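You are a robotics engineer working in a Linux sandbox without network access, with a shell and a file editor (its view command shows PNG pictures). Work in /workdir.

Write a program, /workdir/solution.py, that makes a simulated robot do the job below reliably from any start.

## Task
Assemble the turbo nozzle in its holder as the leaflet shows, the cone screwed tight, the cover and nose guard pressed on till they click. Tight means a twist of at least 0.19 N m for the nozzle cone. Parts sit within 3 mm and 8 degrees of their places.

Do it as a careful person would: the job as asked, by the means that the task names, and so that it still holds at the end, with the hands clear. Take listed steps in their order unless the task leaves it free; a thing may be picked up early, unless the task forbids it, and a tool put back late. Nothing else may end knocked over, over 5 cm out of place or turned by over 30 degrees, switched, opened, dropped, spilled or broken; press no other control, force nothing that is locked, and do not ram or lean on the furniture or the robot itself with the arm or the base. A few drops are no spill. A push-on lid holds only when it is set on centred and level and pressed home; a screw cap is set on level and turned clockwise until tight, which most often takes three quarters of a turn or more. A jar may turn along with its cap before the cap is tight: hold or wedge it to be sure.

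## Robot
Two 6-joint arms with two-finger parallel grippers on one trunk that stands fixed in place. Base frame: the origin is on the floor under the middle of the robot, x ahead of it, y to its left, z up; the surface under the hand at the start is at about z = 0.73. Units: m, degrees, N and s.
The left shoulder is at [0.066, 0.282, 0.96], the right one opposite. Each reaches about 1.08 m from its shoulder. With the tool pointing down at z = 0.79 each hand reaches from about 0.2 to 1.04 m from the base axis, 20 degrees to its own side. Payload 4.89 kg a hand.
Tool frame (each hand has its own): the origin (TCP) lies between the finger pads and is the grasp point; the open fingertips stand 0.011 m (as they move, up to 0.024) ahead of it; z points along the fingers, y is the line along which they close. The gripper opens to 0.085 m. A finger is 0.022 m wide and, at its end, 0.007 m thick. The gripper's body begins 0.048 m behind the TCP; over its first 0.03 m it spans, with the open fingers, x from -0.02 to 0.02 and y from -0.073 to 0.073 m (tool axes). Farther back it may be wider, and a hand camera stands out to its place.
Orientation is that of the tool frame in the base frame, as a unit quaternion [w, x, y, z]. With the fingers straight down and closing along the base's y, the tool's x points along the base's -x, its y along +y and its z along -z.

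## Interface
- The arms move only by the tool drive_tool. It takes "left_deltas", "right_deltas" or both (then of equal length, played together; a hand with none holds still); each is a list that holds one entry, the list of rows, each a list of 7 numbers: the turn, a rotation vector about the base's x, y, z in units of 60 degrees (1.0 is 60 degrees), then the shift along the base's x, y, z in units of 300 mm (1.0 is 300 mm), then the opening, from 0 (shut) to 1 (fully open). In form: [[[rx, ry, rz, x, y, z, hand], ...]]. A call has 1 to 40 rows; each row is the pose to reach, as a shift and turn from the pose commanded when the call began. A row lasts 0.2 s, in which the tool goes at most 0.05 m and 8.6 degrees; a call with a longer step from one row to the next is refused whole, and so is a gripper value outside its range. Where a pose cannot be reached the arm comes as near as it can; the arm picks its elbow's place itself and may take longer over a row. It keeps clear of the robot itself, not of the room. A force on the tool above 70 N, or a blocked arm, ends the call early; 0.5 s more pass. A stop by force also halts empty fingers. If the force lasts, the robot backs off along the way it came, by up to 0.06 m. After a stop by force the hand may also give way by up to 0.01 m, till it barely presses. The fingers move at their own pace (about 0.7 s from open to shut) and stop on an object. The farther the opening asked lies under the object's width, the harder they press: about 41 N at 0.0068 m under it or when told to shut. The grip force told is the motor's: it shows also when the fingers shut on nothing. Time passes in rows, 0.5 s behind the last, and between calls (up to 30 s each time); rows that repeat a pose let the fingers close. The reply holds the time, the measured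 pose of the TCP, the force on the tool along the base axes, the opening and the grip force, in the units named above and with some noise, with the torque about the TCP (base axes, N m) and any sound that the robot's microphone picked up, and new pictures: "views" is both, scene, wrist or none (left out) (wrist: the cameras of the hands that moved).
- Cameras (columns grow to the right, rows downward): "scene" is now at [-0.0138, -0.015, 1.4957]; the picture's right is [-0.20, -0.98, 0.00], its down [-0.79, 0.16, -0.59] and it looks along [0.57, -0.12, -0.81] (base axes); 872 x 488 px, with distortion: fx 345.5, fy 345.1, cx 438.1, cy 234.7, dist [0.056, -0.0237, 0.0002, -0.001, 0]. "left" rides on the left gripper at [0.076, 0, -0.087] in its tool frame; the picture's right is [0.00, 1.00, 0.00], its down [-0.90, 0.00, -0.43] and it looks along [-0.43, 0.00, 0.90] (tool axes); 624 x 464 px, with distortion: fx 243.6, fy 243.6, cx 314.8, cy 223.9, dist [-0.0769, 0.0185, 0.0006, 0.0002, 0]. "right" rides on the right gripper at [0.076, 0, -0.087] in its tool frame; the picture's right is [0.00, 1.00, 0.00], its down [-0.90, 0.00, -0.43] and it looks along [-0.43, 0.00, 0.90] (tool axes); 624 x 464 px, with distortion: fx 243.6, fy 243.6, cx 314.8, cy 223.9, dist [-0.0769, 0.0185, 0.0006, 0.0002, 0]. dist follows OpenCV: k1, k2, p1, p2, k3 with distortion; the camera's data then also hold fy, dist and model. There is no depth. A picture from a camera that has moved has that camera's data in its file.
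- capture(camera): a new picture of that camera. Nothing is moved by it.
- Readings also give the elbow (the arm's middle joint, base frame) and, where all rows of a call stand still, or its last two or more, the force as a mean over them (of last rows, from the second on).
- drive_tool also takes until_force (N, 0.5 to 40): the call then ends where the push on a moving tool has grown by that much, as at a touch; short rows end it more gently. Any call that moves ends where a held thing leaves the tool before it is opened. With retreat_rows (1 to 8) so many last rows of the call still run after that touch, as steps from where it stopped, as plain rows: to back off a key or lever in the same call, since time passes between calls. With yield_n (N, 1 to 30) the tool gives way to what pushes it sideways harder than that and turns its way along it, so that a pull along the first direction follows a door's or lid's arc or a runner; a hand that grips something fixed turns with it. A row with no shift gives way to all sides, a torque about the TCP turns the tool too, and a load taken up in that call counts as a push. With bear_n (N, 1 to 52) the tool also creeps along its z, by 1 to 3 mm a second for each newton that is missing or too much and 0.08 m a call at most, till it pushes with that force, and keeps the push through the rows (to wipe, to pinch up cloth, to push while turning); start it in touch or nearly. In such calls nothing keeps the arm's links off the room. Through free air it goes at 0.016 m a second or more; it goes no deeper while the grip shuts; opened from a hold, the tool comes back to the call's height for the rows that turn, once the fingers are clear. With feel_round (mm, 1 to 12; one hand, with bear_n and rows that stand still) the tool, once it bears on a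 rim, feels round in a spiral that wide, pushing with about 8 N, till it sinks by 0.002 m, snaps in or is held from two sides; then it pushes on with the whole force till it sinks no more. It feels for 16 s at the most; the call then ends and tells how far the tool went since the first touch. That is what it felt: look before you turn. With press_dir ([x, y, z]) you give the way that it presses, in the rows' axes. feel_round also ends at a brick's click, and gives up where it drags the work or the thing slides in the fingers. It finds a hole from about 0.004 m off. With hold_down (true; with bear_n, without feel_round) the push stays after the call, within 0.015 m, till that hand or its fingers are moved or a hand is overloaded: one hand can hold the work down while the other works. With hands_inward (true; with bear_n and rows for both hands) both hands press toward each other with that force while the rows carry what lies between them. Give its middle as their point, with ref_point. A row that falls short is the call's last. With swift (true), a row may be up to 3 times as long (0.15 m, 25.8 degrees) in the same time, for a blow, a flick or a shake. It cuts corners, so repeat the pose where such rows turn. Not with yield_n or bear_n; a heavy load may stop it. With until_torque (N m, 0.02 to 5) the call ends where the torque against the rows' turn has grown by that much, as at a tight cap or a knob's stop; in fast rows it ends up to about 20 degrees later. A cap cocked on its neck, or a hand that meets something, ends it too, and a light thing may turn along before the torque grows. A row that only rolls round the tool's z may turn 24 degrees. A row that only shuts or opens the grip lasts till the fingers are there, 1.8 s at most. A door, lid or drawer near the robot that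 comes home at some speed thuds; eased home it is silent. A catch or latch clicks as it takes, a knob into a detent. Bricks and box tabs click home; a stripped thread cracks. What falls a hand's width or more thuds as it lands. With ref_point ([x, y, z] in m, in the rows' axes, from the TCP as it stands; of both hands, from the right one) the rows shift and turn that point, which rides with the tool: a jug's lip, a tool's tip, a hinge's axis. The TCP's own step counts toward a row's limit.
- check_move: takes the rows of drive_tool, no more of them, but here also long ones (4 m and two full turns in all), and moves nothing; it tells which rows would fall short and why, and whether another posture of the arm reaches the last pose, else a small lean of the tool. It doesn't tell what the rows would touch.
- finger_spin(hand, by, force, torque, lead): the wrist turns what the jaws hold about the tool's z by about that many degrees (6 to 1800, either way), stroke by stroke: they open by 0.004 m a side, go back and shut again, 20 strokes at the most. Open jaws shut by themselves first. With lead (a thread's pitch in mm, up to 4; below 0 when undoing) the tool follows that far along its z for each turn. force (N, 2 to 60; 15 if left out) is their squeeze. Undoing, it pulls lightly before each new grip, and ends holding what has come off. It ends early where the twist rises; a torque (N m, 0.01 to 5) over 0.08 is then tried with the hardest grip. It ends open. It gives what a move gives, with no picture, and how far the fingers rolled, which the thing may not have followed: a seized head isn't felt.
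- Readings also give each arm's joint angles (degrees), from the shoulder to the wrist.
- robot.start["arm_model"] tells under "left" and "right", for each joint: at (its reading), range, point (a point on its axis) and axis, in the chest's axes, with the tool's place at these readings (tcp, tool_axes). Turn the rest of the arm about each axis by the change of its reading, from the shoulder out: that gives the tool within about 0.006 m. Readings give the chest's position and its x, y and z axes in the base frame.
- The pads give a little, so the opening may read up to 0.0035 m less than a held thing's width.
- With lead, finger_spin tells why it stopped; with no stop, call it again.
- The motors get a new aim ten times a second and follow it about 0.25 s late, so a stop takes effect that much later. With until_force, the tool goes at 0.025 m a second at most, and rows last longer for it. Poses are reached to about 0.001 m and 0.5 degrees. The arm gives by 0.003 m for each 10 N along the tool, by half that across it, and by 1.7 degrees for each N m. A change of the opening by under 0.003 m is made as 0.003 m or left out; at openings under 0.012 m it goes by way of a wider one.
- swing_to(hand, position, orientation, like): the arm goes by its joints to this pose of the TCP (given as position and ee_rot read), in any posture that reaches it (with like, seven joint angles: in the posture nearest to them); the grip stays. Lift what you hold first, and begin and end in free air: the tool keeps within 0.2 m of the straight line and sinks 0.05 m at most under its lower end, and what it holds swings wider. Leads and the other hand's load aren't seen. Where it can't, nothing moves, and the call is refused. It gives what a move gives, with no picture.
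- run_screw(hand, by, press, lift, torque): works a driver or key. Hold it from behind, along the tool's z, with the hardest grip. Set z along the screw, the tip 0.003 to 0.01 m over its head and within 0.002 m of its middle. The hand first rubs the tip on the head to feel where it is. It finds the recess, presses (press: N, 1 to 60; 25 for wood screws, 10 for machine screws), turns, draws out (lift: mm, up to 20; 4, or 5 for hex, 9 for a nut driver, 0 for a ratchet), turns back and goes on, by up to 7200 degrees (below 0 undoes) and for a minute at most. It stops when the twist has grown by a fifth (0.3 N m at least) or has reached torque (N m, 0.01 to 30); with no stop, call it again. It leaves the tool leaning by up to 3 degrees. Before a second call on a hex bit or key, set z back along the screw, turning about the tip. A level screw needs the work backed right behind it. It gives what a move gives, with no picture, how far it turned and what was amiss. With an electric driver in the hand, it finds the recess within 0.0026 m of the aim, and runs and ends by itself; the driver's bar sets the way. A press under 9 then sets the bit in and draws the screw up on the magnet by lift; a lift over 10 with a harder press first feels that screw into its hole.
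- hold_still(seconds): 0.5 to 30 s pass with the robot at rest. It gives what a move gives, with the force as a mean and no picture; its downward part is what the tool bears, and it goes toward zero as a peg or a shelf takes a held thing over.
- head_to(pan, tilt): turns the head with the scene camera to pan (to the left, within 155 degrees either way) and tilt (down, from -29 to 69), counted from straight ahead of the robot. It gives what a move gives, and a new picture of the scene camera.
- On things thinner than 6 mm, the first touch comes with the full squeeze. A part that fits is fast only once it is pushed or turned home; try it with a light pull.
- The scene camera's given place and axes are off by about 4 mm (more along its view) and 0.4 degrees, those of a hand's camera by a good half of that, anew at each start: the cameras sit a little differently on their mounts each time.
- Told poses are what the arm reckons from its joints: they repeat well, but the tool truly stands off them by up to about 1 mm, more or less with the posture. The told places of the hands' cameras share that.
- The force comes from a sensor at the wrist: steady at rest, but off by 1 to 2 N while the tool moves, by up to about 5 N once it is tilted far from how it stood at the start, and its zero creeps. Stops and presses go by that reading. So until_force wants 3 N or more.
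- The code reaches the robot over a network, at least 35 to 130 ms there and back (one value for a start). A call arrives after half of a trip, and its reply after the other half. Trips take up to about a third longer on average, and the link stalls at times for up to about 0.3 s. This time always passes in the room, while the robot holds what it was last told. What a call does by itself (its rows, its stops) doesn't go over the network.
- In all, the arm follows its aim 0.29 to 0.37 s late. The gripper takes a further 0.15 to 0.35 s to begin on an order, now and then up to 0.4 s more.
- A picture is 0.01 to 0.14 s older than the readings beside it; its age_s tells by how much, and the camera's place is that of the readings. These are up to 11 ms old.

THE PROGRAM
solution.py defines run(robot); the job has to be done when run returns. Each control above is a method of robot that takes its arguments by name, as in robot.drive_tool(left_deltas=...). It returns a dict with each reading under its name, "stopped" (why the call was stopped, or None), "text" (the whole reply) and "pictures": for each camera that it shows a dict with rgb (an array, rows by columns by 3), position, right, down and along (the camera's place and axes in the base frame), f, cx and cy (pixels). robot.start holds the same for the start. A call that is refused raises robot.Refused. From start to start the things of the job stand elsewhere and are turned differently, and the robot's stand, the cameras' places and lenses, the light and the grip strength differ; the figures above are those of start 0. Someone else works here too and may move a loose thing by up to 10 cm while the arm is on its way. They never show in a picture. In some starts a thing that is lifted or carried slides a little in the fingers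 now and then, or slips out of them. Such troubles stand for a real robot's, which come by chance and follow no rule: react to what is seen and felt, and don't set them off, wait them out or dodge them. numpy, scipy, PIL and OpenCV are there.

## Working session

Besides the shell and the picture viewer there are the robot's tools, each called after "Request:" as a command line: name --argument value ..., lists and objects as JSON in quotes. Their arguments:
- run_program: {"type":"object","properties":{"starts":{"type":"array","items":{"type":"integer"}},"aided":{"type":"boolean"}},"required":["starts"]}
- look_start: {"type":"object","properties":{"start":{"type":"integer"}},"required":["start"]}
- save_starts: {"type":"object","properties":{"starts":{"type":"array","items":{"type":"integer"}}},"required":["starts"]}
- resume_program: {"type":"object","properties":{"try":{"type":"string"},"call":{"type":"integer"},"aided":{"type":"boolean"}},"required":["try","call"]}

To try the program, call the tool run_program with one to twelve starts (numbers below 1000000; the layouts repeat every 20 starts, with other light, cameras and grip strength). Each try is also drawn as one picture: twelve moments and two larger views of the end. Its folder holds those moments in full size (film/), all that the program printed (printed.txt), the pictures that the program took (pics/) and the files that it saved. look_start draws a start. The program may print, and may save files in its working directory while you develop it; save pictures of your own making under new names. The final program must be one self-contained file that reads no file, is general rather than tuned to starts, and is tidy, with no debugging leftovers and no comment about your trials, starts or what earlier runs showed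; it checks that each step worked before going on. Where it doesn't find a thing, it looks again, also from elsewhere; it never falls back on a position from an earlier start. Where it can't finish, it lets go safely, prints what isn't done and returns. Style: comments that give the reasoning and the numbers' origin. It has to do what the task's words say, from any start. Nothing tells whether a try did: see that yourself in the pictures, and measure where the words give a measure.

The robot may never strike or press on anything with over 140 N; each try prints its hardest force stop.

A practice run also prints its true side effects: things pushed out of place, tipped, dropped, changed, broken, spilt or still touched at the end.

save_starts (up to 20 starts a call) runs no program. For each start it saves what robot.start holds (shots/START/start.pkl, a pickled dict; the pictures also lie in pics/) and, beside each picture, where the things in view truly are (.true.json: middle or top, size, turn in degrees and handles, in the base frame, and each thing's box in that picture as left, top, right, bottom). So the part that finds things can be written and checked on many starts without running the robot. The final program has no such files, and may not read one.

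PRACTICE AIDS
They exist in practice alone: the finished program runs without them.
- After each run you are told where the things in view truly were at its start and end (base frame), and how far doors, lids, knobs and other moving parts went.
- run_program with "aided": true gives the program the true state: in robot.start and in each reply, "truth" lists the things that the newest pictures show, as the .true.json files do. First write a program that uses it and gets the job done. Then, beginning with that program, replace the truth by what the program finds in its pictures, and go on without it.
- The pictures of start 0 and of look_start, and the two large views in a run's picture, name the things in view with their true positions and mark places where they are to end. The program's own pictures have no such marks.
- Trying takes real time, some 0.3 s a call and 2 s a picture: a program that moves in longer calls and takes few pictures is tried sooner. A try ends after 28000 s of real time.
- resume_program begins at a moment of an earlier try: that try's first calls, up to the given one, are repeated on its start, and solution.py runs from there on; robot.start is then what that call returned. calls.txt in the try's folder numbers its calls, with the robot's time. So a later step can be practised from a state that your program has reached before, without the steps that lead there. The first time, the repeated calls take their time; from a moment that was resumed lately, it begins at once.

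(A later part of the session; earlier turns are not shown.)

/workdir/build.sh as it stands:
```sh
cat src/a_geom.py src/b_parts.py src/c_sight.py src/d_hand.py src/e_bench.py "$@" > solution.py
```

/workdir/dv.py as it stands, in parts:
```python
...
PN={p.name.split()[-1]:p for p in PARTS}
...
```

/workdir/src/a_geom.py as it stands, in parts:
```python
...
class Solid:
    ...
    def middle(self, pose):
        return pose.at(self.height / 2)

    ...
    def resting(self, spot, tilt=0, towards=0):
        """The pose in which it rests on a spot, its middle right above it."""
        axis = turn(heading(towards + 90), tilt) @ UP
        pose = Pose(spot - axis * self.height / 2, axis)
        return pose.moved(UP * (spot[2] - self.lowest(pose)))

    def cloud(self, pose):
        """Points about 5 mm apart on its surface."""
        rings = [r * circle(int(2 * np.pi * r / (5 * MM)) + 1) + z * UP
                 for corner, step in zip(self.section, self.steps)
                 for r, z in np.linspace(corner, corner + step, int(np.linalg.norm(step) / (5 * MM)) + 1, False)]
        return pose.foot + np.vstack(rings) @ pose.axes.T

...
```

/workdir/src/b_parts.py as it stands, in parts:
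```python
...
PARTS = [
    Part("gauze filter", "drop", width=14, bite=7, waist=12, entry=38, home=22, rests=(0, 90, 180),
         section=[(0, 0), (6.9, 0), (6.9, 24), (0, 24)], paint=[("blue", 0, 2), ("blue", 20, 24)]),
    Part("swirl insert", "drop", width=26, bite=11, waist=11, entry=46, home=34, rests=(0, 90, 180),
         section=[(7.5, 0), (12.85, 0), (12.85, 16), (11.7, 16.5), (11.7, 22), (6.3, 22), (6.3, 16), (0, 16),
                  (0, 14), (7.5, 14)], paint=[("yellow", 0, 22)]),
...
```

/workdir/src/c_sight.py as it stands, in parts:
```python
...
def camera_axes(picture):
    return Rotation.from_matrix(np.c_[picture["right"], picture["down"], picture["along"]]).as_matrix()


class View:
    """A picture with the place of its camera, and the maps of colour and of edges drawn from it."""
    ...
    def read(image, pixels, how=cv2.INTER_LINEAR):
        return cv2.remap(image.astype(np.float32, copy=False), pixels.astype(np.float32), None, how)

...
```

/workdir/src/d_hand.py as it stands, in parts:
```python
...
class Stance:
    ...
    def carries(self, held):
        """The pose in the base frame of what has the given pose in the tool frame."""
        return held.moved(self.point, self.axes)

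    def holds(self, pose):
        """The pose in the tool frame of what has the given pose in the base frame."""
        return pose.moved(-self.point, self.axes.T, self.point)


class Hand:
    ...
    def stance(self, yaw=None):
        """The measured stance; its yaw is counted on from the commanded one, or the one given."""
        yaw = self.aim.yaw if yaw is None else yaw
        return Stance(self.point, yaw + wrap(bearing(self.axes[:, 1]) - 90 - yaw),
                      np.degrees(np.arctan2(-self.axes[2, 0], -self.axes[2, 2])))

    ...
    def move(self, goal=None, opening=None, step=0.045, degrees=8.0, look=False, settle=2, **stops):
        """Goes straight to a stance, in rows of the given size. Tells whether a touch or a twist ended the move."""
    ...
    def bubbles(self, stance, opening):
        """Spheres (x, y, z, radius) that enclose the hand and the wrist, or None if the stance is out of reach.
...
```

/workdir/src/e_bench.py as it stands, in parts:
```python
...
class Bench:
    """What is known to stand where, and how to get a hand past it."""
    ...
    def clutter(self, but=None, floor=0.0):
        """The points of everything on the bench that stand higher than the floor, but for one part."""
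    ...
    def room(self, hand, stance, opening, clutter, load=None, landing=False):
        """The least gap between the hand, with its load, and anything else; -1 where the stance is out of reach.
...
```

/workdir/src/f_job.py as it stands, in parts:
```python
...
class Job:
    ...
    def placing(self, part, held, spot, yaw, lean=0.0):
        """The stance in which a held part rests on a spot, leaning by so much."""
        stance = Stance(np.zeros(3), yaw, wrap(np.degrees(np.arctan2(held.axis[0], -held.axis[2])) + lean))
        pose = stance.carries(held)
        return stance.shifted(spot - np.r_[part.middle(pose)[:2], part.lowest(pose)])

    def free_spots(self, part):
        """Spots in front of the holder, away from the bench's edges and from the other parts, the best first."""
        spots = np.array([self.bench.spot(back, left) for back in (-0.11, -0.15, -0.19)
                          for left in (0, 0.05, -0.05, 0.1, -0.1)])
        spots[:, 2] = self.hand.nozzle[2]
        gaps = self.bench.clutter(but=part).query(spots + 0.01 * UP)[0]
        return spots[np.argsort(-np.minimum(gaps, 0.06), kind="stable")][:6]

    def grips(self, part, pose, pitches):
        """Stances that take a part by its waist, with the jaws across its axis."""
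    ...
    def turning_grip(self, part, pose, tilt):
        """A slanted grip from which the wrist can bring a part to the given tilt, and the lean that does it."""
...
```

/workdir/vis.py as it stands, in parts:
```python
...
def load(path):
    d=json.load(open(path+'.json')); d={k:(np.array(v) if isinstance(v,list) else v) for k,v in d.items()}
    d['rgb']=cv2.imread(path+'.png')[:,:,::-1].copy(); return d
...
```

```bash
cd /workdir && cat src/f_job.py
```

```text
# ---------------------------------------------------------------- the job

PITCHES = -45, 62  # beyond these, the camera or the housing opposite it comes too near the bench
# Overviews as (back, left, height, yaw) from the nozzle. The first round sees the whole place from two sides;
# the others look from elsewhere and lower, behind the nozzle and out to the bench's edges.
OVERVIEWS = [[(0.04, 0, 0.27, 0), (-0.15, 0, 0.27, 0), (-0.04, 0.12, 0.27, 90), (-0.04, -0.12, 0.27, -90)],
             [(0.05, 0.13, 0.19, 40), (0.05, -0.13, 0.19, -40), (-0.12, -0.15, 0.19, -110), (-0.12, 0.15, 0.19, 110),
              (-0.22, 0, 0.19, 0)],
             [(0, 0.28, 0.25, 0), (-0.22, 0.2, 0.25, 0), (-0.22, -0.15, 0.25, 0), (0.04, 0, 0.17, 130),
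              (0.04, 0, 0.17, -130)]]


class Job:
    def __init__(self, robot):
        self.robot = robot
        self.hands = [Hand(robot, side) for side in ("left", "right")]
        self.hand = None  # the one at work; the other is parked
        self.bench = None
        self.leads = {part: [] for part in PARTS}  # poses in which a part may be, the likeliest first

    # ------------------------------------------------------------ getting ready

    def park(self, hand):
        """Beside the work and above the leaflet, where the arm hides nothing from the head."""
        goal = Stance([0.38, -0.55 * hand.inward, BENCH + 0.32], 0)
        if hand is self.hand and self.bench:
            self.bench.travel(hand, goal)
        else:
            hand.move(hand.aim.at_height(goal.point[2]), settle=0)
            hand.move(goal, settle=0)

    def use(self, hand):
        if self.hand not in (None, hand):
            self.park(self.hand)
        self.hand = hand

    def use_nearest(self, spot):
        """Changes hands only where the one at work would have to stretch."""
        stretch = [max(apart(hand.shoulder, spot), 0.8) + 0.01 * (hand is not self.hand) for hand in self.hands]
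        self.use(self.hands[np.argmin(stretch)])

    def find_holder(self):
        """The head finds brass on a dark plate; a hand then makes sure of it, from above the leaflet's top."""
        for hand in self.hands:
            self.park(hand)
        for pan in (0, 35, -35):
            picture = self.robot.head_to(pan=pan, tilt=48)["pictures"]["scene"]
            scene = View(picture, picture["position"], camera_axes(picture))
            leads = []
            for merit, pose in search(BODY, [scene], BENCH + FLANGE, lambda spots: apart(spots, [0, 0, 0]) < 0.9, 20):
                plate = scene.project(pose.foot - 0.018 * UP + 0.03 * circle(24))
                leads.append((merit * scene.read(scene.colours["black"], plate[None]).mean(), pose))
            note('holder leads', [(round(m, 2), p.foot) for m, p in sorted(leads, key=lambda lead: -lead[0])[:3]])  # DBG
            for _, pose in sorted(leads, key=lambda lead: -lead[0])[:3]:
                self.use_nearest(pose.foot)
                stance = Stance(pose.foot - 0.08 * unit(pose.foot - self.hand.shoulder), 0).at_height(BENCH + 0.31)
                if self.hand.wrist(stance) is None:
                    continue
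                self.hand.move(stance, 0.06, look=True)
                likeness, near = match(BODY, [self.hand.view()], pose.foot, 0.025)
                note('holder', likeness, near.foot)  # DBG
                if likeness > 0.45:
                    self.bench = Bench(scene, pose.foot - FLANGE * UP)
                    self.bench.nozzle = near.foot - FLANGE * UP
                    return
        raise Mishap("the holder with the inlet body was not found")

    def calibrate(self, hand):
        """Looks at the body from several sides, which tells both where it is and how the camera sits on the hand."""
        self.use(hand)
        bench, views = self.bench, []
        body = Pose(bench.nozzle + FLANGE * UP)
        for yaw, pitch, aside in ((0, 0, 0), (-90, 0, 0), (-90, 28, 0), (-50, 0, 0.05), (50, 0, 0.05), (90, 28, 0),
                                  (90, 0, 0), (30, -20, 0)):
            stance = Stance(body.at(BODY.height) - aside * bench.back, bench.yaw / 2 + yaw, pitch)
            stance = bench.perch(hand, stance.shifted(-0.042 * stance.axes[:, 2]), 0.06)
            if stance:
                bench.travel(hand, stance, 0.06, look=True)
                views.append(hand.view())
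        if len(views) < 3:
            return
        # Till now the camera may be some pixels off, in another direction in each view.
        body = Pose(np.mean([match(BODY, [view], body.foot, 0.012)[1].foot for view in views], 0))
        body, hand.mount_error = refine(BODY, body, views, [3, 3, 0.7, 0, 0, 0], mount=True)
        likeness = np.mean([view.nudged(hand.mount_error).likeness(BODY, body) for view in views])
        note('calibrated', hand.side, len(views), likeness, (body.foot - FLANGE * UP) * 1e3, hand.mount_error[:3] * 1e3, np.degrees(hand.mount_error[3:]))  # DBG
        if likeness < 0.45:
            raise Mishap("the inlet body does not look as it should")
        hand.nozzle = bench.nozzle = body.foot - FLANGE * UP

    # ------------------------------------------------------------ finding parts

    def survey(self, overviews):
        """Looks over the bench and notes where each loose part may be."""
        bench, hand, views = self.bench, self.hand, []
        for back, left, height, yaw in overviews:
            stance = Stance(bench.spot(back, left) + height * UP, bench.yaw + yaw)
            for nearer in np.arange(0, 0.2, 0.02):
                perch = bench.perch(hand, stance.shifted(nearer * unit(hand.shoulder - stance.point)), 0.06)
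                if perch:
                    bench.travel(hand, perch, 0.06, look=True)
                    views.append(hand.view())
                    break
        for view in views:
            view.blank(bench.stack())
        # The gaudy ones first: once known, they can't be taken for the grey ones.
        order = ["red", "yellow", "blue", "green", "black", "white", "steel"]
        for part in sorted(set(PARTS) - set(bench.fitted), key=lambda part: order.index(part.paint[0][0])):
            found = search(part, views, hand.nozzle[2], bench.plausible)
            self.leads[part] = [pose for merit, pose in found if merit > max(0.4 * part.sure, 0.5 * found[0][0])][:3]
            note('survey', part.name, [(round(m, 2), (part.middle(p)[:2] * 1e3).round(), round(p.tilt)) for m, p in found[:2]])  # DBG
            if self.leads[part]:
                bench.loose[part] = self.leads[part][0]
            if found and found[0][0] > part.sure:
                for view in views:
                    view.blank(part.cloud(found[0][1]))

    def look_closely(self, part, guess):
        """The exact pose of a part, from two close views at right angles; None if it is not there."""
        bench, spot, views = self.bench, part.middle(guess), []
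        self.use_nearest(spot)
        hand, opening = self.hand, 2 * part.radius + 0.02
        spot[2], top = hand.nozzle[2], part.cloud(guess)[:, 2].max()
        for yaw in (90 if hand.aim.yaw > bench.yaw / 2 else -90, 0):
            stance = bench.perch(hand, Stance(spot, bench.yaw / 2 + yaw).at_height(top + 0.04), opening)
            if stance is None:
                return None
            bench.travel(hand, stance, opening, look=True)
            views.append(hand.view())
            likeness, pose = match(part, views, spot, 0.015)
            if likeness < part.sure / 3:
                note('not there', part.name, likeness)  # DBG
                return None
        pose = refine(part, pose, views, [3, 3, 1, 0, 0, 6 * (0 < round(pose.tilt) < 180)])[0]
        likeness = np.mean([view.likeness(part, pose) for view in views])
        note('seen', part.name, round(likeness, 2), part.middle(pose) * 1e3, 'tilt', round(pose.tilt), round(bearing(pose.axis)), 'dz', round((part.lowest(pose) - spot[2]) * 1e3, 1), truth(hand, part))  # DBG
        if likeness < part.sure:
            return None
        return pose.moved(UP * (spot[2] - part.lowest(pose)))

    def find(self, part):
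        for overviews in OVERVIEWS + [None]:
            while self.leads[part]:
                pose = self.look_closely(part, self.leads[part].pop(0))
                if pose:
                    self.bench.loose[part], self.leads[part] = pose, [pose]
                    return pose
            if overviews:
                self.survey(overviews)
        raise Mishap("it is nowhere to be seen")

    # ------------------------------------------------------------ handling

    def roomiest(self, options, opening, clutter, load=None):
        """Of stances in the order of preference, the first with room enough, else the roomiest; None if all collide."""
        best = 0.0, None
        for stance in options:
            room = min(self.bench.room(self.hand, stance.shifted(rise * UP), opening, clutter, load, landing=True)
                       for rise in (0, 0.02, 0.05))
            if room >= self.bench.MARGIN:
                return stance
            best = max(best, (room, stance), key=lambda each: each[0])
        return best[1]

    def take(self, part, pose, stance, width):
        """Lowers the open fingers round a part, makes sure that it is still there, and shuts them."""
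        bench, hand, opening = self.bench, self.hand, width + 0.016
        above = bench.perch(hand, stance, opening)
        if above is None:
            raise Mishap("the hand can't get over it")
        bench.travel(hand, above, opening)
        if self.feel(stance, 6):
            hand.move(above)
            raise Mishap("the fingers met something on the way down")
        hand.move(stance, look=True)
        likeness = hand.view().likeness(part, pose)[0]
        note('between', part.name, round(likeness, 2), truth(hand, part))  # DBG
        if likeness < part.sure / 2:
            hand.move(above)
            raise Mishap("it is no longer where it was")
        held = hand.stance().holds(pose)
        hand.move(opening=width - 0.009, settle=0, look=True)  # the jaws give their whole force from 0.0068 m under the width
        note('shut', part.name, hand.opening, hand.squeeze, hand.force, truth(hand, part))  # DBG
        if hand.squeeze < 10 or abs(hand.opening - width) > 0.004:
            raise Mishap("the fingers did not get hold of it")
        # The jaws centre it between them; across them it stays where it was seen.
        hand.part, hand.held = part, Pose(held.foot * [1, 0, 1], unit(held.axis * [1, 0, 1]))

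    def feel(self, goal, force):
        """Goes slowly toward a stance. Tells whether something stopped the hand short of it."""
        hand = self.hand
        hand.move(goal, step=3 * MM, until_force=force)
        return np.linalg.norm(hand.point - goal.point) > 1.5 * MM

    def let_go(self, opening):
        hand = self.hand
        hand.move(opening=opening, settle=0)
        hand.part = hand.held = None

    def placing(self, part, held, spot, yaw, lean=0.0):
        """The stance in which a held part rests on a spot, leaning by so much."""
        stance = Stance(np.zeros(3), yaw, wrap(np.degrees(np.arctan2(held.axis[0], -held.axis[2])) + lean))
        pose = stance.carries(held)
        return stance.shifted(spot - np.r_[part.middle(pose)[:2], part.lowest(pose)])

    def free_spots(self, part):
        """Spots in front of the holder, away from the bench's edges and from the other parts, the best first."""
        spots = np.array([self.bench.spot(back, left) for back in (-0.11, -0.15, -0.19)
                          for left in (0, 0.05, -0.05, 0.1, -0.1)])
        spots[:, 2] = self.hand.nozzle[2]
        gaps = self.bench.clutter(but=part).query(spots + 0.01 * UP)[0]
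        return spots[np.argsort(-np.minimum(gaps, 0.06), kind="stable")][:6]

    def grips(self, part, pose, pitches):
        """Stances that take a part by its waist, with the jaws across its axis."""
        waist, lying = pose.at(part.waist), 20 < pose.tilt < 160
        yaws = bearing(pose.axis) + np.arange(-360, 361, 180) if lying else np.arange(-180, 181, 30)
        for pitch in pitches:
            # The fingertips go 11 mm past the axis, as far as the pad's lower corner stays off the bench.
            slant = np.radians(abs(pitch))
            past = min(0.011, (waist[2] - part.lowest(pose) - 1.5 * MM - 0.011 * np.sin(slant)) / np.cos(slant))
            for yaw in sorted(yaws, key=abs):
                stance = Stance(waist, yaw, pitch)
                yield stance.shifted(stance.axes[:, 2] * (past - fingertip(part.girth(part.waist))))

    def turning_grip(self, part, pose, tilt):
        """A slanted grip from which the wrist can bring a part to the given tilt, and the lean that does it."""
        leans = {}
        for stance in self.grips(part, pose, (-40, -45, -34, 57, 62, 51, 45)):
            for lean in (tilt, -tilt):
                if PITCHES[0] - 1 < self.placing(part, stance.holds(pose), np.zeros(3), 0, lean).pitch < PITCHES[1] + 1:
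                    leans[stance] = lean
        stance = self.roomiest(leans, part.girth(part.waist) + 0.016, self.bench.clutter(part, part.lowest(pose) + MM))
        return stance, leans.get(stance)

    def set_down(self, lean, wanted=lambda pose: True):
        """Puts the held part on a free spot, leaning by so much, in a pose that is wanted if there is one."""
        bench, hand = self.bench, self.hand
        part, opening = hand.part, 2 * hand.part.radius + 0.016
        yaws = sorted(np.arange(-150, 151, 30), key=lambda yaw: abs(yaw - hand.aim.yaw))
        options = [self.placing(part, hand.held, spot, yaw, lean) for spot in self.free_spots(part) for yaw in yaws]
        around = opening, bench.clutter(but=part), part.cloud(hand.held)
        stance = (self.roomiest((each for each in options if wanted(each.carries(hand.held))), *around)
                  or self.roomiest(options, *around))
        if stance is None:
            raise Mishap("there is no room to put it down")
        bench.travel(hand, stance.shifted(0.015 * UP), look=True)
        note('over spot', stance.point * 1e3, stance.yaw, stance.pitch, hand.opening, truth(hand, part))  # DBG
        self.feel(stance.shifted(-6 * MM * UP), 3)
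        note('touch', (hand.point[2] - stance.point[2]) * 1e3, hand.force)  # DBG
        bench.loose[part] = stance.carries(hand.held)
        self.leads[part] = [bench.loose[part]]
        self.let_go(opening)

    def stand_up(self, part, pose):
        """One step toward upright: from upside down to lying, or from lying to standing. Where the slanted hand
        has no room for that, the part is first laid down where it has."""
        tilt = part.rests[1] if pose.tilt > 160 else 0
        stance, lean = self.turning_grip(part, pose, tilt)
        note('turning', stance and (stance.yaw, stance.pitch), lean)  # DBG
        width = part.girth(part.waist)
        if stance:
            self.take(part, pose, stance, width)
            return self.set_down(lean)
        stance = self.roomiest(self.grips(part, pose, [0]), width + 0.016, self.bench.clutter(part, part.lowest(pose) + MM))
        if stance is None:
            raise Mishap("the fingers have no room beside it")
        self.take(part, pose, stance, width)
        lean = -self.placing(part, self.hand.held, np.zeros(3), 0).pitch
        self.set_down(lean, lambda after: self.turning_grip(part, after, tilt)[0] is not None)

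    def pick_up(self, part):
        """Ends with the part upright in the fingers."""
        for _ in range(6):
            pose = self.find(part)
            if pose.tilt < 10:
                break
            self.stand_up(part, pose)
        else:
            raise Mishap("it would not stand up")
        point = pose.at(part.height - part.bite) + fingertip(part.width) * UP
        options = [Stance(point, self.bench.yaw / 2 + yaw) for yaw in sorted(range(-90, 91, 15), key=abs)]
        stance = self.roomiest(options, part.width + 0.016, self.bench.clutter(part, part.lowest(pose) + MM))
        if stance is None:
            raise Mishap("the fingers have no room beside it")
        self.take(part, pose, stance, part.width)

    # ------------------------------------------------------------ fitting

    def over_nozzle(self, height, yaw):
        hand = self.hand
        return self.placing(hand.part, hand.held, hand.nozzle + height * UP, yaw)

    def gap(self):
        """How far the held part is above its seat."""
        hand = self.hand
        return hand.stance().carries(hand.held).foot[2] - hand.nozzle[2] - hand.part.home

    def lower_onto_nozzle(self, yaw, within):
        """Lowers the held part till it bears, at most so far above its seat. Where it stands on a rim instead,
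        it is lifted off and tried a little to each side."""
        hand, part = self.hand, self.hand.part
        self.bench.travel(hand, self.over_nozzle(part.entry + 0.005, yaw), look=True)
        note('hover', hand.opening, (hand.point - hand.aim.point) * 1e3, truth(hand, part))  # DBG
        for aside in np.vstack([np.zeros((2, 3)), 0.9 * MM * circle(4), 1.8 * MM * circle(8)]):
            goal = self.over_nozzle(part.home - 1.5 * MM, yaw).shifted(aside)
            hand.move(goal.at_height(hand.aim.point[2]))
            self.feel(goal, 4)
            note('bears', round(self.gap() * 1e3, 1), aside * 1e3, (hand.point - goal.point)[:2] * 1e3, hand.force)  # DBG
            if self.gap() < within:
                return
            hand.move(hand.aim.shifted(3 * MM * UP))
        raise Mishap("it does not go down onto its place")

    def screw_tight(self, first):
        """Turns the held cone clockwise in strokes of the wrist, pressing lightly, till the twist is there."""
        hand, part = self.hand, self.hand.part
        for _ in range(12):  # about six strokes take it down its thread
            goal = Stance(np.r_[hand.nozzle[:2], hand.point[2]], first - 240)
            stopped = hand.move(goal, bear_n=4, until_torque=0.2)
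            note('stroke', round(self.gap() * 1e3, 1), round(hand.aim.yaw), hand.force, hand.torque, hand.opening)  # DBG
            # 0.28 N m is well over the 0.19 asked, and the thread has borne 0.4.
            for _ in range(12 * stopped):
                hand.move(hand.aim.turned(-2))
                note('  more', round(hand.aim.yaw), hand.torque)  # DBG
                if hand.torque[2] > 0.28:
                    if self.gap() > 2 * MM:
                        raise Mishap("it jams before it is down")
                    return
            hand.move(opening=part.width + 0.013, settle=0)
            hand.move(Stance(np.r_[hand.nozzle[:2], hand.point[2]], first), settle=1)
            hand.move(opening=part.width - 0.009, settle=0)
        raise Mishap("it does not come tight")

    def press_home(self):
        """Presses in steps of 1.5 mm, some 3 N each, till the part clicks; that takes about 20 N."""
        hand = self.hand
        for _ in range(20):
            hand.move(hand.aim.shifted(-1.5 * MM * UP), settle=1)
            note('  press', round(self.gap() * 1e3, 1), hand.force, hand.heard())  # DBG
            if "snap" in hand.heard():
                return hand.move(Stance(hand.point + MM * UP, hand.aim.yaw, hand.aim.pitch))
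            if hand.force[2] > 35:
                break
        raise Mishap("it does not click")

    def sits(self, part):
        """Whether a look shows the part in its place on the nozzle."""
        bench, hand = self.bench, self.hand
        seated, opening = Pose(hand.nozzle + part.home * UP), 2 * part.radius + 0.016
        stance = Stance(seated.at(part.height + 0.04), bench.yaw / 2)
        bench.travel(hand, bench.perch(hand, stance, opening), opening, look=True)
        view = hand.view()
        view.floor = seated.foot[2] + (part.entry - part.home) * (part in PARTS[:3])
        pose = refine(part, seated, [view], [0.3, 0.3, 3, 0, 0, 0])[0]
        likeness = view.likeness(part, pose)[0]
        note('sits', part.name, round(likeness, 2), (pose.foot - seated.foot) * 1e3, truth(hand, part))  # DBG
        return likeness > 0.6 * part.sure and abs(pose.foot[2] - seated.foot[2]) < 2.5 * MM

    def fit(self, part):
        self.pick_up(part)
        hand, yaw = self.hand, self.hand.aim.yaw
        if part.fixing == "screw":
            yaw = bearing(hand.nozzle - hand.shoulder) + 120  # a full stroke's room in the wrist
            self.lower_onto_nozzle(yaw, 8 * MM)
            self.screw_tight(yaw)
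        elif part.fixing == "snap":
            self.lower_onto_nozzle(yaw, 3.5 * MM)
            self.press_home()
        else:
            self.lower_onto_nozzle(yaw, 1.5 * MM)
        self.let_go(part.width + 0.014)
        del self.bench.loose[part]
        self.bench.fitted.append(part)
        if not self.sits(part):
            raise Mishap("it does not sit in its place")

    def run(self):
        self.find_holder()
        for hand in sorted(self.hands, key=lambda hand: -apart(hand.shoulder, self.bench.nozzle)):
            self.calibrate(hand)
        for part in PARTS:
            for _ in range(4):
                try:
                    self.fit(part)
                    break
                except Mishap as mishap:
                    print(f"{part.name}: {mishap}")
                    note('MISHAP', part.name, mishap, self.hand.heard())  # DBG
                    if part in self.bench.fitted:
                        break
                    self.let_go(2 * part.radius + 0.016)
                    self.robot.hold_still(seconds=2)
                    self.leads[part] = []
        self.park(self.hand)


def run(robot):
    Job(robot).run()
```

```bash
cd /workdir && cat runs/022_start21/notes.txt | cut -c1-220 | head -120; ls runs/022_start21
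```

```text
[5] holder leads [(0.42, array([ 0.66, -0.01,  0.75])), (0.11, array([0.64, 0.45, 0.75])), (0.0, array([0.66, 0.29, 0.75]))]
[6] holder 0.7055 [ 0.66 -0.02  0.75]
[19] calibrated left 8 0.6336 [655.54 -19.95 730.38] [-0.66  0.06 -3.75] [0.11 0.02 0.07]
[34] calibrated right 8 0.6453 [655.   -19.28 730.69] [-0.09 -0.31  2.87] [ 0.21  0.09 -0.13]
[39] survey nozzle cover [(0.77, array([ 665., -242.]), 102)]
[39] survey swirl insert [(0.81, array([751., 158.]), 180), (0.14, array([711., 285.]), 90)]
[39] survey gauze filter [(0.8, array([584.,  87.]), 0)]
[39] survey rotor [(0.61, array([ 603., -104.]), 0)]
[39] survey nose guard [(0.65, array([ 528., -174.]), 0), (0.34, array([637.,  91.]), 90)]
[39] survey ceramic seat [(0.51, array([ 594., -182.]), 0), (0.24, array([ 764., -308.]), 90)]
[39] survey nozzle cone [(0.4, array([657., 115.]), 102), (0.0, array([ 839., -191.]), 102)]
[42] seen gauze filter 0.77 [584.92  86.98 742.67] tilt 0 0 dz -0 T(585 86 742 t0 y-64)
[45] between gauze filter 0.55 T(585 86 742 t0 y-64)
[46] shut gauze filter 0.014 22.8 [ 0.2 -0.2  0.2] T(585 87 743 t0 y-64)
[49] hover 0.014 [ 0.31 -0.22  0.  ] T(655 -20 786 t0 y-64)
[51] bears 0.2 [0. 0. 0.] [0.51 0.18] [0.3 0.4 1.2]
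[54] sits gauze filter 0.85 [0.01 0.05 1.09] T(655 -20 764 t0 y-63)
[57] seen swirl insert 0.76 [753.31 159.03 742.09] tilt 0 0 dz 0.7 T(753 158 741 t0 y135)
[60] between swirl insert 0.79 T(753 158 741 t0 y135)
[61] shut swirl insert 0.0259 27.4 [-0.7  0.1  0.2] T(753 158 742 t0 y135)
[64] hover 0.0259 [ 0.07 -0.35 -0.1 ] T(655 -21 792 t0 y135)
[66] bears -0 [0. 0. 0.] [ 0.07 -0.35] [-0.2  0.1  0.8]
[69] sits swirl insert 0.64 [-0.04 -0.28  0.66] T(655 -21 775 t0 y135)
[72] seen rotor 0.6 [ 603.97 -104.9   748.69] tilt 0 0 dz 0.4 T(603 -105 748 t0 y156)
[75] between rotor 0.43 T(603 -105 748 t0 y156)
[76] shut rotor 0.0161 19.4 [-0.2  0.9  0.3] T(603 -105 749 t0 y155)
[79] hover 0.0157 [-0.07 -0.15 -0.4 ] T(655 -20 809 t1 y150)
[81] bears -0.3 [0. 0. 0.] [ 0.03 -0.25] [-0.5  0.3  2.9]
[84] sits rotor 0.58 [ 0.03 -0.25  1.65] T(656 -21 799 t0 y150)
[87] seen ceramic seat 0.51 [ 594.61 -182.19  734.74] tilt 0 0 dz 0.5 T(594 -182 734 t0 y-34)
[90] between ceramic seat 0.45 T(594 -182 734 t0 y-34)
[91] shut ceramic seat 0.0161 20.6 [-0.1  0.1  0.6] T(594 -182 735 t0 y-34)
[94] hover 0.0161 [-0.43  0.05  0.3 ] T(654 -20 827 t0 y-34)
[96] bears -0.5 [0. 0. 0.] [ 0.17 -0.35] [ 0.  -0.1  2.7]
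[99] sits ceramic seat 0.51 [ 0.06 -0.27  0.45] T(655 -21 815 t0 y-34)
[102] seen nozzle cone 0.42 [659.11 114.98 749.83] tilt 102 49 dz -0 T(658 115 749 t102 y49)
[102] turning (-131.32350642993157, -40) 0
[107] between nozzle cone 0.33 T(658 115 749 t102 y49)
[108] shut nozzle cone 0.042 23.0 [-0.7  0.3  0.5] T(659 115 749 t102 y49)
[108] MISHAP nozzle cone there is no room to put it down 
[116] survey nozzle cover [(0.75, array([ 665., -242.]), 102)]
[116] survey nose guard [(0.61, array([ 531., -175.]), 0), (0.35, array([642.,  88.]), 90)]
[116] survey nozzle cone [(0.31, array([660., 113.]), 102), (0.17, array([656., -56.]), 102)]
[118] seen nozzle cone 0.41 [661.81 112.83 749.69] tilt 102 51 dz -0.2 T(661 112 749 t102 y11)
[118] turning (-129.13199020211988, -40) 0
[123] between nozzle cone 0.33 T(661 112 749 t102 y11)
[124] shut nozzle cone 0.0416 24.1 [-1.1  0.3  0.5] T(661 112 749 t102 y12)
[124] MISHAP nozzle cone there is no room to put it down 
[132] survey nozzle cover [(0.76, array([ 665., -242.]), 102)]
[132] survey nose guard [(0.61, array([ 531., -175.]), 0), (0.35, array([641.,  89.]), 90)]
[132] survey nozzle cone [(0.34, array([661., 113.]), 102), (0.33, array([661., 114.]), 102)]
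[134] seen nozzle cone 0.42 [661.4  113.4  749.59] tilt 102 50 dz -0.3 T(661 113 749 t102 y17)
[134] turning (-129.7274590793416, -40) 0
[139] between nozzle cone 0.33 T(661 113 749 t102 y17)
[140] shut nozzle cone 0.0416 22.7 [-1.   0.1  0.1] T(661 113 749 t102 y17)
[140] MISHAP nozzle cone there is no room to put it down 
[148] survey nozzle cover [(0.74, array([ 665., -242.]), 102)]
[148] survey nose guard [(0.61, array([ 531., -175.]), 0), (0.35, array([641.,  89.]), 90)]
[148] survey nozzle cone [(0.27, array([663., 114.]), 102), (0.0, array([843.,  15.]), 102)]
[150] seen nozzle cone 0.44 [661.17 113.14 749.66] tilt 102 50 dz -0.2 T(661 113 749 t102 y17)
[150] turning (-129.57479351858572, -40) 0
[155] between nozzle cone 0.35 T(661 113 749 t102 y17)
[156] shut nozzle cone 0.0416 22.3 [-1.5  0.1 -0.1] T(661 113 749 t102 y18)
[156] MISHAP nozzle cone there is no room to put it down 
[163] seen nozzle cover 0.84 [ 664.08 -242.22  752.31] tilt 102 179 dz 0.2 T(663 -243 752 t102 y179)
[163] turning (-0.8724129952350097, -40) 0
[167] between nozzle cover 0.71 T(663 -243 752 t102 y179)
[168] shut nozzle cover 0.0392 2.3 [1.1 1.9 2. ] T(663 -243 752 t101 y166)
[168] MISHAP nozzle cover the fingers did not get hold of it 
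[176] survey nozzle cover [(0.74, array([ 663., -235.]), 102)]
[176] survey nose guard [(0.65, array([ 528., -174.]), 0), (0.33, array([640.,  88.]), 90)]
[176] survey nozzle cone [(0.38, array([659., 113.]), 102), (0.0, array([844.,  11.]), 102)]
[178] seen nozzle cover 0.84 [ 663.75 -235.15  752.41] tilt 102 -177 dz 0.3 T(663 -236 751 t101 y118)
[178] turning (2.762143527297212, -40) 0
[182] between nozzle cover 0.69 T(663 -236 751 t101 y118)
[183] shut nozzle cover 0.0409 1.2 [1.2 1.2 0.9] T(663 -236 751 t101 y118)
[183] MISHAP nozzle cover the fingers did not get hold of it 
[191] survey nozzle cover [(0.74, array([ 663., -235.]), 102)]
[191] survey nose guard [(0.66, array([ 528., -174.]), 0), (0.34, array([640.,  88.]), 90)]
[191] survey nozzle cone [(0.39, array([660., 113.]), 102), (0.18, array([655., -54.]), 102)]
[193] seen nozzle cover 0.84 [ 663.5  -235.04  752.3 ] tilt 102 -177 dz 0.2 T(663 -236 751 t101 y118)
[193] turning (2.7955098986152507, -40) 0
[197] between nozzle cover 0.72 T(663 -236 751 t101 y118)
[198] shut nozzle cover 0.0395 1.2 [1.  1.5 2. ] T(662 -235 751 t101 y118)
[198] MISHAP nozzle cover the fingers did not get hold of it 
[206] survey nozzle cover [(0.72, array([ 662., -235.]), 102)]
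[206] survey nose guard [(0.65, array([ 528., -174.]), 0), (0.34, array([640.,  88.]), 90)]
[206] survey nozzle cone [(0.38, array([660., 113.]), 102), (0.0, array([846., 130.]), 102)]
[208] seen nozzle cover 0.85 [ 663.17 -235.14  752.08] tilt 102 -177 dz -0 T(662 -236 751 t101 y118)
[208] turning (3.034729822995672, -40) 0
[212] between nozzle cover 0.69 T(662 -236 751 t101 y118)
[213] shut nozzle cover 0.0409 1.1 [1.1 1.  0.4] T(662 -236 751 t101 y119)
[213] MISHAP nozzle cover the fingers did not get hold of it 
[220] seen nose guard 0.69 [ 528.1  -175.06  736.98] tilt 0 0 dz 0.5 T(528 -176 736 t0 y102)
[223] between nose guard 0.47 T(528 -176 736 t0 y102)
[224] shut nose guard 0.0301 22.8 [ 0.9  0.4 -0.1] T(528 -176 737 t0 y102)
[226] hover 0.0301 [ 0.    0.2  -0.14] T(655 -20 847 t0 y102)
[228] bears -1.4 [0. 0. 0.] [0.5  0.08] [0.5 0.2 0.1]
[229]   press -3.1 [0.8 0.3 0.1] 
[230]   press -4.2 [0.9 0.3 0.5] 
[231]   press -6.1 [ 0.4  0.5 -0.3] 
[232]   press -7.2 [0.6 0.3 0.1] 
[233]   press -9.5 [ 0.5 -0.3  0.4] 
[234]   press -10.4 [ 0.7 -0.1  0.3] 
[235]   press -12.1 [1.5 0.  1. ] 
[236]   press -13.5 [ 0.9 -0.5  0.4] 
[237]   press -15.5 [0.9 0.  0.5] 
[238]   press -16.5 [ 0.3 -0.4  0. ] 
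[239]   press -18.1 [0.8 0.1 0.2] 
[240]   press -19.3 [0.5 0.2 0.1] 
[241]   press -21.3 [1.3 0.5 0.1] 
[242]   press -22.4 [ 1.   0.6 -0.2] 
[243]   press -23.9 [0.9 0.4 0.2] 
[244]   press -25.2 [1.  0.3 0.9] 
[245]   press -27.3 [0.8 0.2 0.2] 
[246]   press -28.3 [0.8 0.3 0.5] 
[247]   press -30.3 [0.8 0.4 0.4] 
[248]   press -31.5 [1.1 0.3 0.1] 
[248] MISHAP nose guard it does not click 
[254] survey nozzle cover [(0.73, array([ 662., -235.]), 102)]
calls.txt
film
film.png
log.pkl
notes.txt
pics
printed.txt
solution.py
```

```bash
cd /workdir && cat dv.py && sed -n 95,125p runs/022_start21/calls.txt | cut -c1-200
```

```text
import pickle,json,glob,time,sys
for f in ('a_geom','b_parts','c_sight','d_hand','e_bench'): exec(open(f'/workdir/src/{f}.py').read())
import vis
np.set_printoptions(precision=2,suppress=True,linewidth=220)
LAY=json.load(open('/workdir/layouts.json'))
PN={p.name.split()[-1]:p for p in PARTS}
def hview(d,h,err=np.zeros(6)):
    p=d['pictures'][h]; ax=camera_axes(p)
    return View(p,np.array(d[h+'_position'])+ax@MOUNT_AXES.T@MOUNT_PLACE,ax,FINGER_ROW).nudged(err)
def overlay(v,solid,pose,half=None,n=300,c=None):
    c=solid.middle(pose) if c is None else c; half=half or .8*max(solid.height,2*solid.radius)
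    u=v.project(c); r=half/v.pixel(c); k=n/2/r
    M=np.array([[k,0,n/2-k*u[0]],[0,k,n/2-k*u[1]]])
    im=cv2.warpAffine(vis.gam(v.lens['rgb'][:,:,::-1].copy(),.75),M,(n,n),flags=cv2.INTER_CUBIC)
    for q in v.outline(solid,pose)[1]: cv2.circle(im,tuple(np.round((M[:,:2]@q+M[:,2])).astype(int).tolist()),1,(255,0,255),-1)
    return im
def label(im,t): cv2.putText(im,t,(3,14),0,.45,(0,255,0),1); return im
95 245.3 s drive_tool
96 247.0 s drive_tool
97 248.4 s drive_tool
98 249.3 s drive_tool
99 250.7 s drive_tool
100 255.4 s drive_tool
101 256.7 s drive_tool
102 262.1 s drive_tool
103 269.1 s drive_tool
104 271.6 s drive_tool
105 272.9 s drive_tool
106 275.9 s drive_tool
107 277.2 s drive_tool
108 278.6 s drive_tool
109 280.3 s drive_tool
110 282.8 s hold_still
111 284.0 s drive_tool
112 286.6 s drive_tool
113 293.1 s drive_tool
114 295.7 s drive_tool
115 300.7 s drive_tool
116 309.4 s drive_tool
117 318.0 s drive_tool
118 323.5 s drive_tool
119 330.3 s drive_tool
120 332.9 s drive_tool
121 334.2 s drive_tool
122 337.1 s drive_tool
123 338.5 s drive_tool
124 340.1 s drive_tool
125 341.7 s drive_tool
```

```bash
cd /workdir && cat > t_room.py <<'E'
from dv import *
exec(open('src/f_job.py').read())
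def note(*a): print(*a)
log=pickle.load(open('runs/022_start21/log.pkl','rb'))
class R: start=log[0][2]
job=Job(R); hand=job.hand=job.hands[1]
p=log[5][2]['pictures']['scene']
job.bench=b=Bench(View(p,p['position'],camera_axes(p)),np.array([.655,-.019,.7307])); hand.nozzle=b.nozzle
print(b.yaw,b.leaflet)
b.fitted=PARTS[:4]
part=PN['cone']; pose=part.resting(np.array([.659,.115,.7307]),102,49)
st,lean=job.turning_grip(part,pose,0); print(st.point,st.yaw,st.pitch,lean)
held=st.holds(pose); print(held.foot,held.axis); hand.part=part; hand.held=held
for yaw in range(-150,151,30):
    s=job.placing(part,held,job.free_spots(part)[0],yaw,0)
    bb=hand.bubbles(s,.058)
    print(yaw,s.pitch,s.point,b.room(hand,s,.058,b.clutter(part),part.cloud(held),True), None if bb is None else ((bb[:,2]-bb[:,3]-.73)*1e3).round())
E
python3 t_room.py
```

```text
0.0 0.17900000000000013Traceback (most recent call last):
  File "/workdir/t_room.py", line 12, in <module>
    st,lean=job.turning_grip(part,pose,0); print(st.point,st.yaw,st.pitch,lean)
                                                 ^^^^^^^^
AttributeError: 'NoneType' object has no attribute 'point'
```

```bash
cd /workdir && cat > t_room.py <<'E'
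from dv import *
exec(open('src/f_job.py').read())
def note(*a): print(*a)
log=pickle.load(open('runs/022_start21/log.pkl','rb'))
class R: start=log[0][2]
job=Job(R); hand=job.hand=job.hands[1]
print([k for k in log[107][1]])
p=log[5][2]['pictures']['scene']
job.bench=b=Bench(View(p,p['position'],camera_axes(p)),np.array([.655,-.019,.7307])); hand.nozzle=b.nozzle
print(b.yaw,b.leaflet)
b.fitted=PARTS[:4]
part=PN['cone']; pose=part.resting(np.array([.659,.115,.7307]),102,49)
for st in job.grips(part,pose,(-40,57)):
    print(st.yaw,st.pitch,job.placing(part,st.holds(pose),np.zeros(3),0,0).pitch, b.room(hand,st,.058,b.clutter(part,.732),None,True))
st=[s for s in job.grips(part,pose,(-40,)) if abs(s.yaw+131)<2][0]
held=st.holds(pose); print(held.foot,held.axis); hand.part=part; hand.held=held
for yaw in range(-150,151,30):
    s=job.placing(part,held,job.free_spots(part)[0],yaw,0)
    bb=hand.bubbles(s,.058)
    print(yaw,s.pitch,s.point,b.room(hand,s,.058,b.clutter(part),part.cloud(held),True), None if bb is None else ((bb[:,2]-bb[:,3]-.73)*1e3).round())
E
python3 t_room.py
```

```text
['views', 'left_deltas']
0.0 0.17900000000000013
49.0 -40 -142.00000000000003 0.024714449050033924
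-131.0 -40 62.0 -1.0
229.0 -40 62.0 -1.0
-311.0 -40 -142.00000000000003 -1.0
409.0 -40 -142.00000000000003 -1.0
49.0 57 -45.0 -1.0
-131.0 57 159.0 -1.0
229.0 57 159.0 -1.0
-311.0 57 -45.0 -1.0
409.0 57 -45.0 -1.0
[-0.01 -0.    0.02] [ 0.88  0.   -0.47]
-150 62.0 [ 0.54 -0.02  0.75] -1.0 None
-120 62.0 [ 0.54 -0.03  0.75] -0.05568855335510883 [  2.   2.  12.  12.  10.  10.  15.  15.  27.  27.  28.  28. 112. 112.  10.  92.  33.  52.  67.  -3.  -3.  74.]
-90 62.0 [ 0.55 -0.03  0.75] -0.013602310278210523 [  2.   2.  12.  12.  10.  10.  15.  15.  27.  27.  28.  28. 112. 112.  10.  92.  33.  52.  67.  58.  58.  74.]
-60 62.0 [ 0.55 -0.03  0.75] 0.008187586399706268 [  2.   2.  12.  12.  10.  10.  15.  15.  27.  27.  28.  28. 112. 112.  10.  92.  33.  52.  67. 134. 134.  74.]
-30 62.0 [ 0.55 -0.02  0.75] -0.000360412710183982 [  2.   2.  12.  12.  10.  10.  15.  15.  27.  27.  28.  28. 112. 112.  10.  92.  33.  52.  67. 156. 156.  74.]
0 62.0 [ 0.55 -0.02  0.75] -0.03846403927008762 [  2.   2.  12.  12.  10.  10.  15.  15.  27.  27.  28.  28. 112. 112.  10.  92.  33.  52.  67. 162. 162.  74.]
30 62.0 [ 0.55 -0.01  0.75] -0.000360412710183982 [  2.   2.  12.  12.  10.  10.  15.  15.  27.  27.  28.  28. 112. 112.  10.  92.  33.  52.  67. 163. 163.  74.]
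60 62.0 [ 0.55 -0.01  0.75] 0.008187586399706272 [  2.   2.  12.  12.  10.  10.  15.  15.  27.  27.  28.  28. 112. 112.  10.  92.  33.  52.  67. 161. 161.  74.]
90 62.0 [ 0.55 -0.01  0.75] 0.015444637413061912 [  2.   2.  12.  12.  10.  10.  15.  15.  27.  27.  28.  28. 112. 112.  10.  92.  33.  52.  67. 153. 153.  74.]
120 62.0 [ 0.54 -0.01  0.75] 0.015444637413061912 [  2.   2.  12.  12.  10.  10.  15.  15.  27.  27.  28.  28. 112. 112.  10.  92.  33.  52.  67. 122. 122.  74.]
150 62.0 [ 0.54 -0.01  0.75] 0.015444637413061912 [  2.   2.  12.  12.  10.  10.  15.  15.  27.  27.  28.  28. 112. 112.  10.  92.  33.  52.  67.  36.  36.  74.]
```

```bash
cd /workdir && python3 - <<'E'
import re
p='src/d_hand.py'; s=open(p).read()
s=s.replace("np.arctan2(-self.axes[2, 0], -self.axes[2, 2])","np.arctan2(self.axes[2, 0], -self.axes[2, 2])")
open(p,'w').write(s)
p='src/f_job.py'; s=open(p).read()
s=s.replace("""        hand.move(opening=width - 0.009, settle=0, look=True)  # the jaws give their whole force from 0.0068 m under the width
""","""        hand.move(opening=0, settle=0, look=True)
""")
s=s.replace("""        if hand.squeeze < 10 or abs(hand.opening - width) > 0.004:""","""        if hand.squeeze < 10 or not (0.01 if part is PARTS[5] else width - 0.004) < hand.opening < width + 0.004:""")
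s=s.replace("""                    self.leads[part] = []
        self.park""","""                    self.leads[part] = []
            else:
                break
        self.park""")
s=s.replace("for _ in range(4):\n                try","for _ in range(2):\n                try")
open(p,'w').write(s)
E
cat > devlog2.py <<'E'
# ---- development harness ----
import pickle as _pk
_NOTES=[]; _R=[None]
np.set_printoptions(precision=2,suppress=True,linewidth=250,legacy='1.25')
def note(*a): _NOTES.append('[%d] '%(len(_R[0].log)-1)+' '.join(('%.4g'%x if isinstance(x,(float,np.floating)) else str(x)) for x in a))
def truth(hand,part):
    t=[t for t in hand.reply.get('truth',[]) if t['name']==part.name]
    if not t: return ''
    s='T(%d %d %d t%d y%d)'%(*np.round(np.array(t[0]['centre'])*1e3),t[0]['tilt'],t[0]['yaw'])
    if hand.part is part:
        p=hand.stance().carries(hand.held); s+=' off%s dt%.0f'%((hand.axes.T@(np.array(t[0]['centre'])-part.middle(p))*1e3).round(),t[0]['tilt']-p.tilt)
    return s
class _Log:
    def __init__(s,r): s._r=r; s.start=r.start; s.Refused=r.Refused; s.log=[('start',{},r.start)]
    def __getattr__(s,n):
        f=getattr(s._r,n)
        def g(**k):
            try: v=f(**k)
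            except s.Refused as e:
                s.log.append((n,k,{'refused':str(e)})); note('REFUSED',e); raise
            s.log.append((n,k,v))
            h=[l for l in v['text'].split('\n') if 'heard' in l]
            if h and 'snap' not in h[0]: note('SOUND',h)
            return v
        return g
_run0=run
def run(robot):
    r=_R[0]=_Log(robot)
    try: _run0(r)
    except Exception:
        import traceback; e=traceback.format_exc(); note(e); print('CRASH',e.strip().split('\n')[-1])
    finally:
        _pk.dump(r.log,open('log.pkl','wb')); open('notes.txt','w').write('\n'.join(_NOTES)+'\n')
E
sh build.sh src/f_job.py devlog2.py; df -h /workdir | tail -1; du -sh runs/022_start21
```

```text
/dev/vda        252G  2.5G   79G   4% /
232M	runs/022_start21
```

Request:
run_program --starts '[21]' --aided true

```text
start 21: the program ran to its end; ended at 722 s after 272 calls; force stops 0; side effects: none; picture: runs/023_start21/film.png
truly, at the start (base frame, m): gauze filter middle [0.585, 0.086, 0.742], turned -64.0 degrees; swirl insert middle [0.753, 0.158, 0.741], turned 135.0 degrees; rotor middle [0.603, -0.105, 0.748], turned 156.0 degrees; ceramic seat middle [0.594, -0.182, 0.734], turned -34.0 degrees; nozzle cone middle [0.658, 0.115, 0.749], turned 49.0 degrees; nozzle cover middle [0.663, -0.243, 0.752], turned 179.0 degrees; nose guard middle [0.528, -0.176, 0.736], turned 102.0 degrees; yellow tray middle [0.655, 0.31, 0.741], turned -90.0 degrees; nozzle inlet body middle [0.655, -0.02, 0.751], turned -90.0 degrees
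truly, at the end (base frame, m): nozzle cone middle [0.655, -0.02, 0.793], turned 4.0 degrees; nozzle cover middle [0.655, -0.02, 0.804], turned 92.0 degrees; nose guard middle [0.655, -0.02, 0.836], turned 102.0 degrees; new piston middle [0.595, 0.585, 0.752], turned -90.0 degrees
nozzle cone: it slipped out of the fingers
```

```bash
cd /workdir && sed -n '/seen nozzle cone/,$p' runs/023_start21/notes.txt | cut -c1-200
```

```text
[134] seen nozzle cone 0.42 [659.21 114.95 749.79] tilt 102 49 dz -0.2 T(658 115 749 t102 y49)
[134] turning (-131.47416553300283, -40) 0
[139] between nozzle cone 0.36 T(658 115 749 t102 y49)
[140] shut nozzle cone 0.042 27.6 [-1.2 -0.2  0.6] T(658 115 749 t102 y49)
[142] MISHAP nozzle cone it slipped out of the fingers 
[149] survey nozzle cover [(0.75, array([ 665., -242.]), 102)]
[149] survey nose guard [(0.61, array([ 531., -173.]), 0), (0.33, array([644.,  74.]), 90)]
[149] survey nozzle cone [(0.31, array([659., 100.]), 102), (0.18, array([655., -56.]), 102)]
[151] seen nozzle cone 0.42 [661.42  99.27 749.63] tilt 102 56 dz -0.3 T(661 99 749 t102 y-16)
[151] turning (-124.27801879702545, -40) 0
[156] between nozzle cone 0.33 T(661 99 749 t102 y-16)
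[157] shut nozzle cone 0.042 27.9 [-1.   0.4  0.2] T(661 99 749 t102 y-15)
[162] over spot [540.28 -27.59 750.44] -120 61.98 0.042 T(545 -19 778 t0 y-88) off[-0. -0.  0.] dt-0
[163] touch 0.05945 [-1.7  1.1  1.9]
[168] seen nozzle cone 0.34 [545.89 -18.82 763.68] tilt 0 0 dz 0.2 T(545 -19 764 t0 y-88)
[171] between nozzle cone 0.31 T(545 -19 764 t0 y-88)
[172] shut nozzle cone 0.042 28.3 [-0.4 -0.1 -0.3] T(545 -19 764 t0 y-88)
[175] hover 0.042 [-0.23  0.21 -0.1 ] T(655 -20 857 t0 y-2) off[0. 0. 0.] dt-0
[177] bears 6.1 [0. 0. 0.] [-0.13  0.41] [ 0.1 -0.1 -1.7]
[178] stroke 4.9 -157 [-1.5  3.1  3. ] [ 0.05 -0.1   0.04] 0.042
[183] stroke 3 -156 [-2.4  0.5  3.9] [-0.01 -0.03  0.02] 0.042
[188] stroke 0.9 -156 [-1.7  0.8  3.8] [-0.06 -0.1   0.03] 0.042
[193] stroke -1.6 -156 [-2.2  0.8  3.6] [-0.03 -0.03  0.03] 0.0416
[198] stroke -4.1 -156 [1.6 0.6 3.9] [-0.06 -0.04  0.02] 0.0416
[203] stroke -7.1 -149 [0.2 0.2 0.4] [-0.04  0.06 -0.04] 0.0416
[204]   more -151 [-0.06 -0.1   0.  ]
[205]   more -153 [-0.13 -0.09  0.01]
[206]   more -155 [-0.02 -0.12  0.01]
[207]   more -157 [-0.03 -0.12  0.29]
[210] sits nozzle cone 0.32 [ 0.   -0.03  0.42] T(655 -20 793 t0 y3)
[213] seen nozzle cover 0.84 [ 664.02 -242.25  752.31] tilt 102 179 dz 0.1 T(663 -243 752 t102 y179)
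[213] turning (-1.0651407100401968, -40) 0
[217] between nozzle cover 0.71 T(663 -243 752 t102 y179)
[218] shut nozzle cover 0.0248 28.2 [0.4 1.4 3. ] T(663 -243 752 t102 y172)
[223] over spot [545.09 -10.19 747.54] 90 61.76 0.0245 T(546 -21 779 t0 y91) off[ 2. -1.  1.] dt-0
[224] touch 3.362 [-0.1 -1.4  3.6]
[229] seen nozzle cover 0.84 [545.44 -19.85 763.02] tilt 0 0 dz 0.3 T(546 -21 762 t0 y92)
[232] between nozzle cover 0.77 T(546 -21 762 t0 y92)
[233] shut nozzle cover 0.0157 27.6 [0.9 0.2 1.6] T(546 -20 763 t0 y92)
[236] hover 0.0161 [ 0.45  0.25 -0.2 ] T(656 -20 863 t0 y92) off[-0. -1.  1.] dt0
[238] bears 1.4 [0. 0. 0.] [0.15 0.15] [ 0.2 -0.4  0.5]
[239]   press 1.4 [-0.1 -0.2  2.7] 
[240]   press 1.3 [-0.5 -0.6  6.8] 
[241]   press 1.2 [-1.  -1.1  8.8] 
[242]   press 1.2 [-1.9 -1.3 12.8] 
[243]   press 1.1 [-2.5 -1.4 14.9] 
[244]   press 1.1 [-2.8 -1.6 18.9] 
[245]   press 0.9 [-3.2 -1.9 20.5] 
[246]   press -0.1 [-1.9 -2.  22.9] heard: snap
[249] sits nozzle cover 0.83 [-0.36  0.02  0.67] T(655 -20 804 t0 y92)
[252] seen nose guard 0.68 [ 528.05 -175.1   736.73] tilt 0 0 dz 0.2 T(528 -176 736 t0 y102)
[255] between nose guard 0.47 T(528 -176 736 t0 y102)
[256] shut nose guard 0.0301 27.7 [ 0.9 -0.1  0.7] T(528 -176 736 t0 y102)
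[259] hover 0.0301 [-0.14  0.05 -0.3 ] T(655 -20 847 t0 y102) off[-0. -1.  0.] dt0
[261] bears 1.2 [0. 0. 0.] [0.26 0.35] [1.  0.  0.3]
[262]   press 1.1 [ 0.6 -0.1  4.3] 
[263]   press 1.1 [ 0.  -0.5  5.8] 
[264]   press 1 [-0.6 -0.4  8.5] 
[265]   press 1 [-1. -1. 12.] 
[266]   press 0.9 [ 0.2 -0.5 14.2] 
[267]   press 0.1 [-1.7 -1.8 16.9] heard: snap
[271] sits nose guard 0.47 [-0.1  -0.03  0.32] T(655 -20 836 t0 y102)
```

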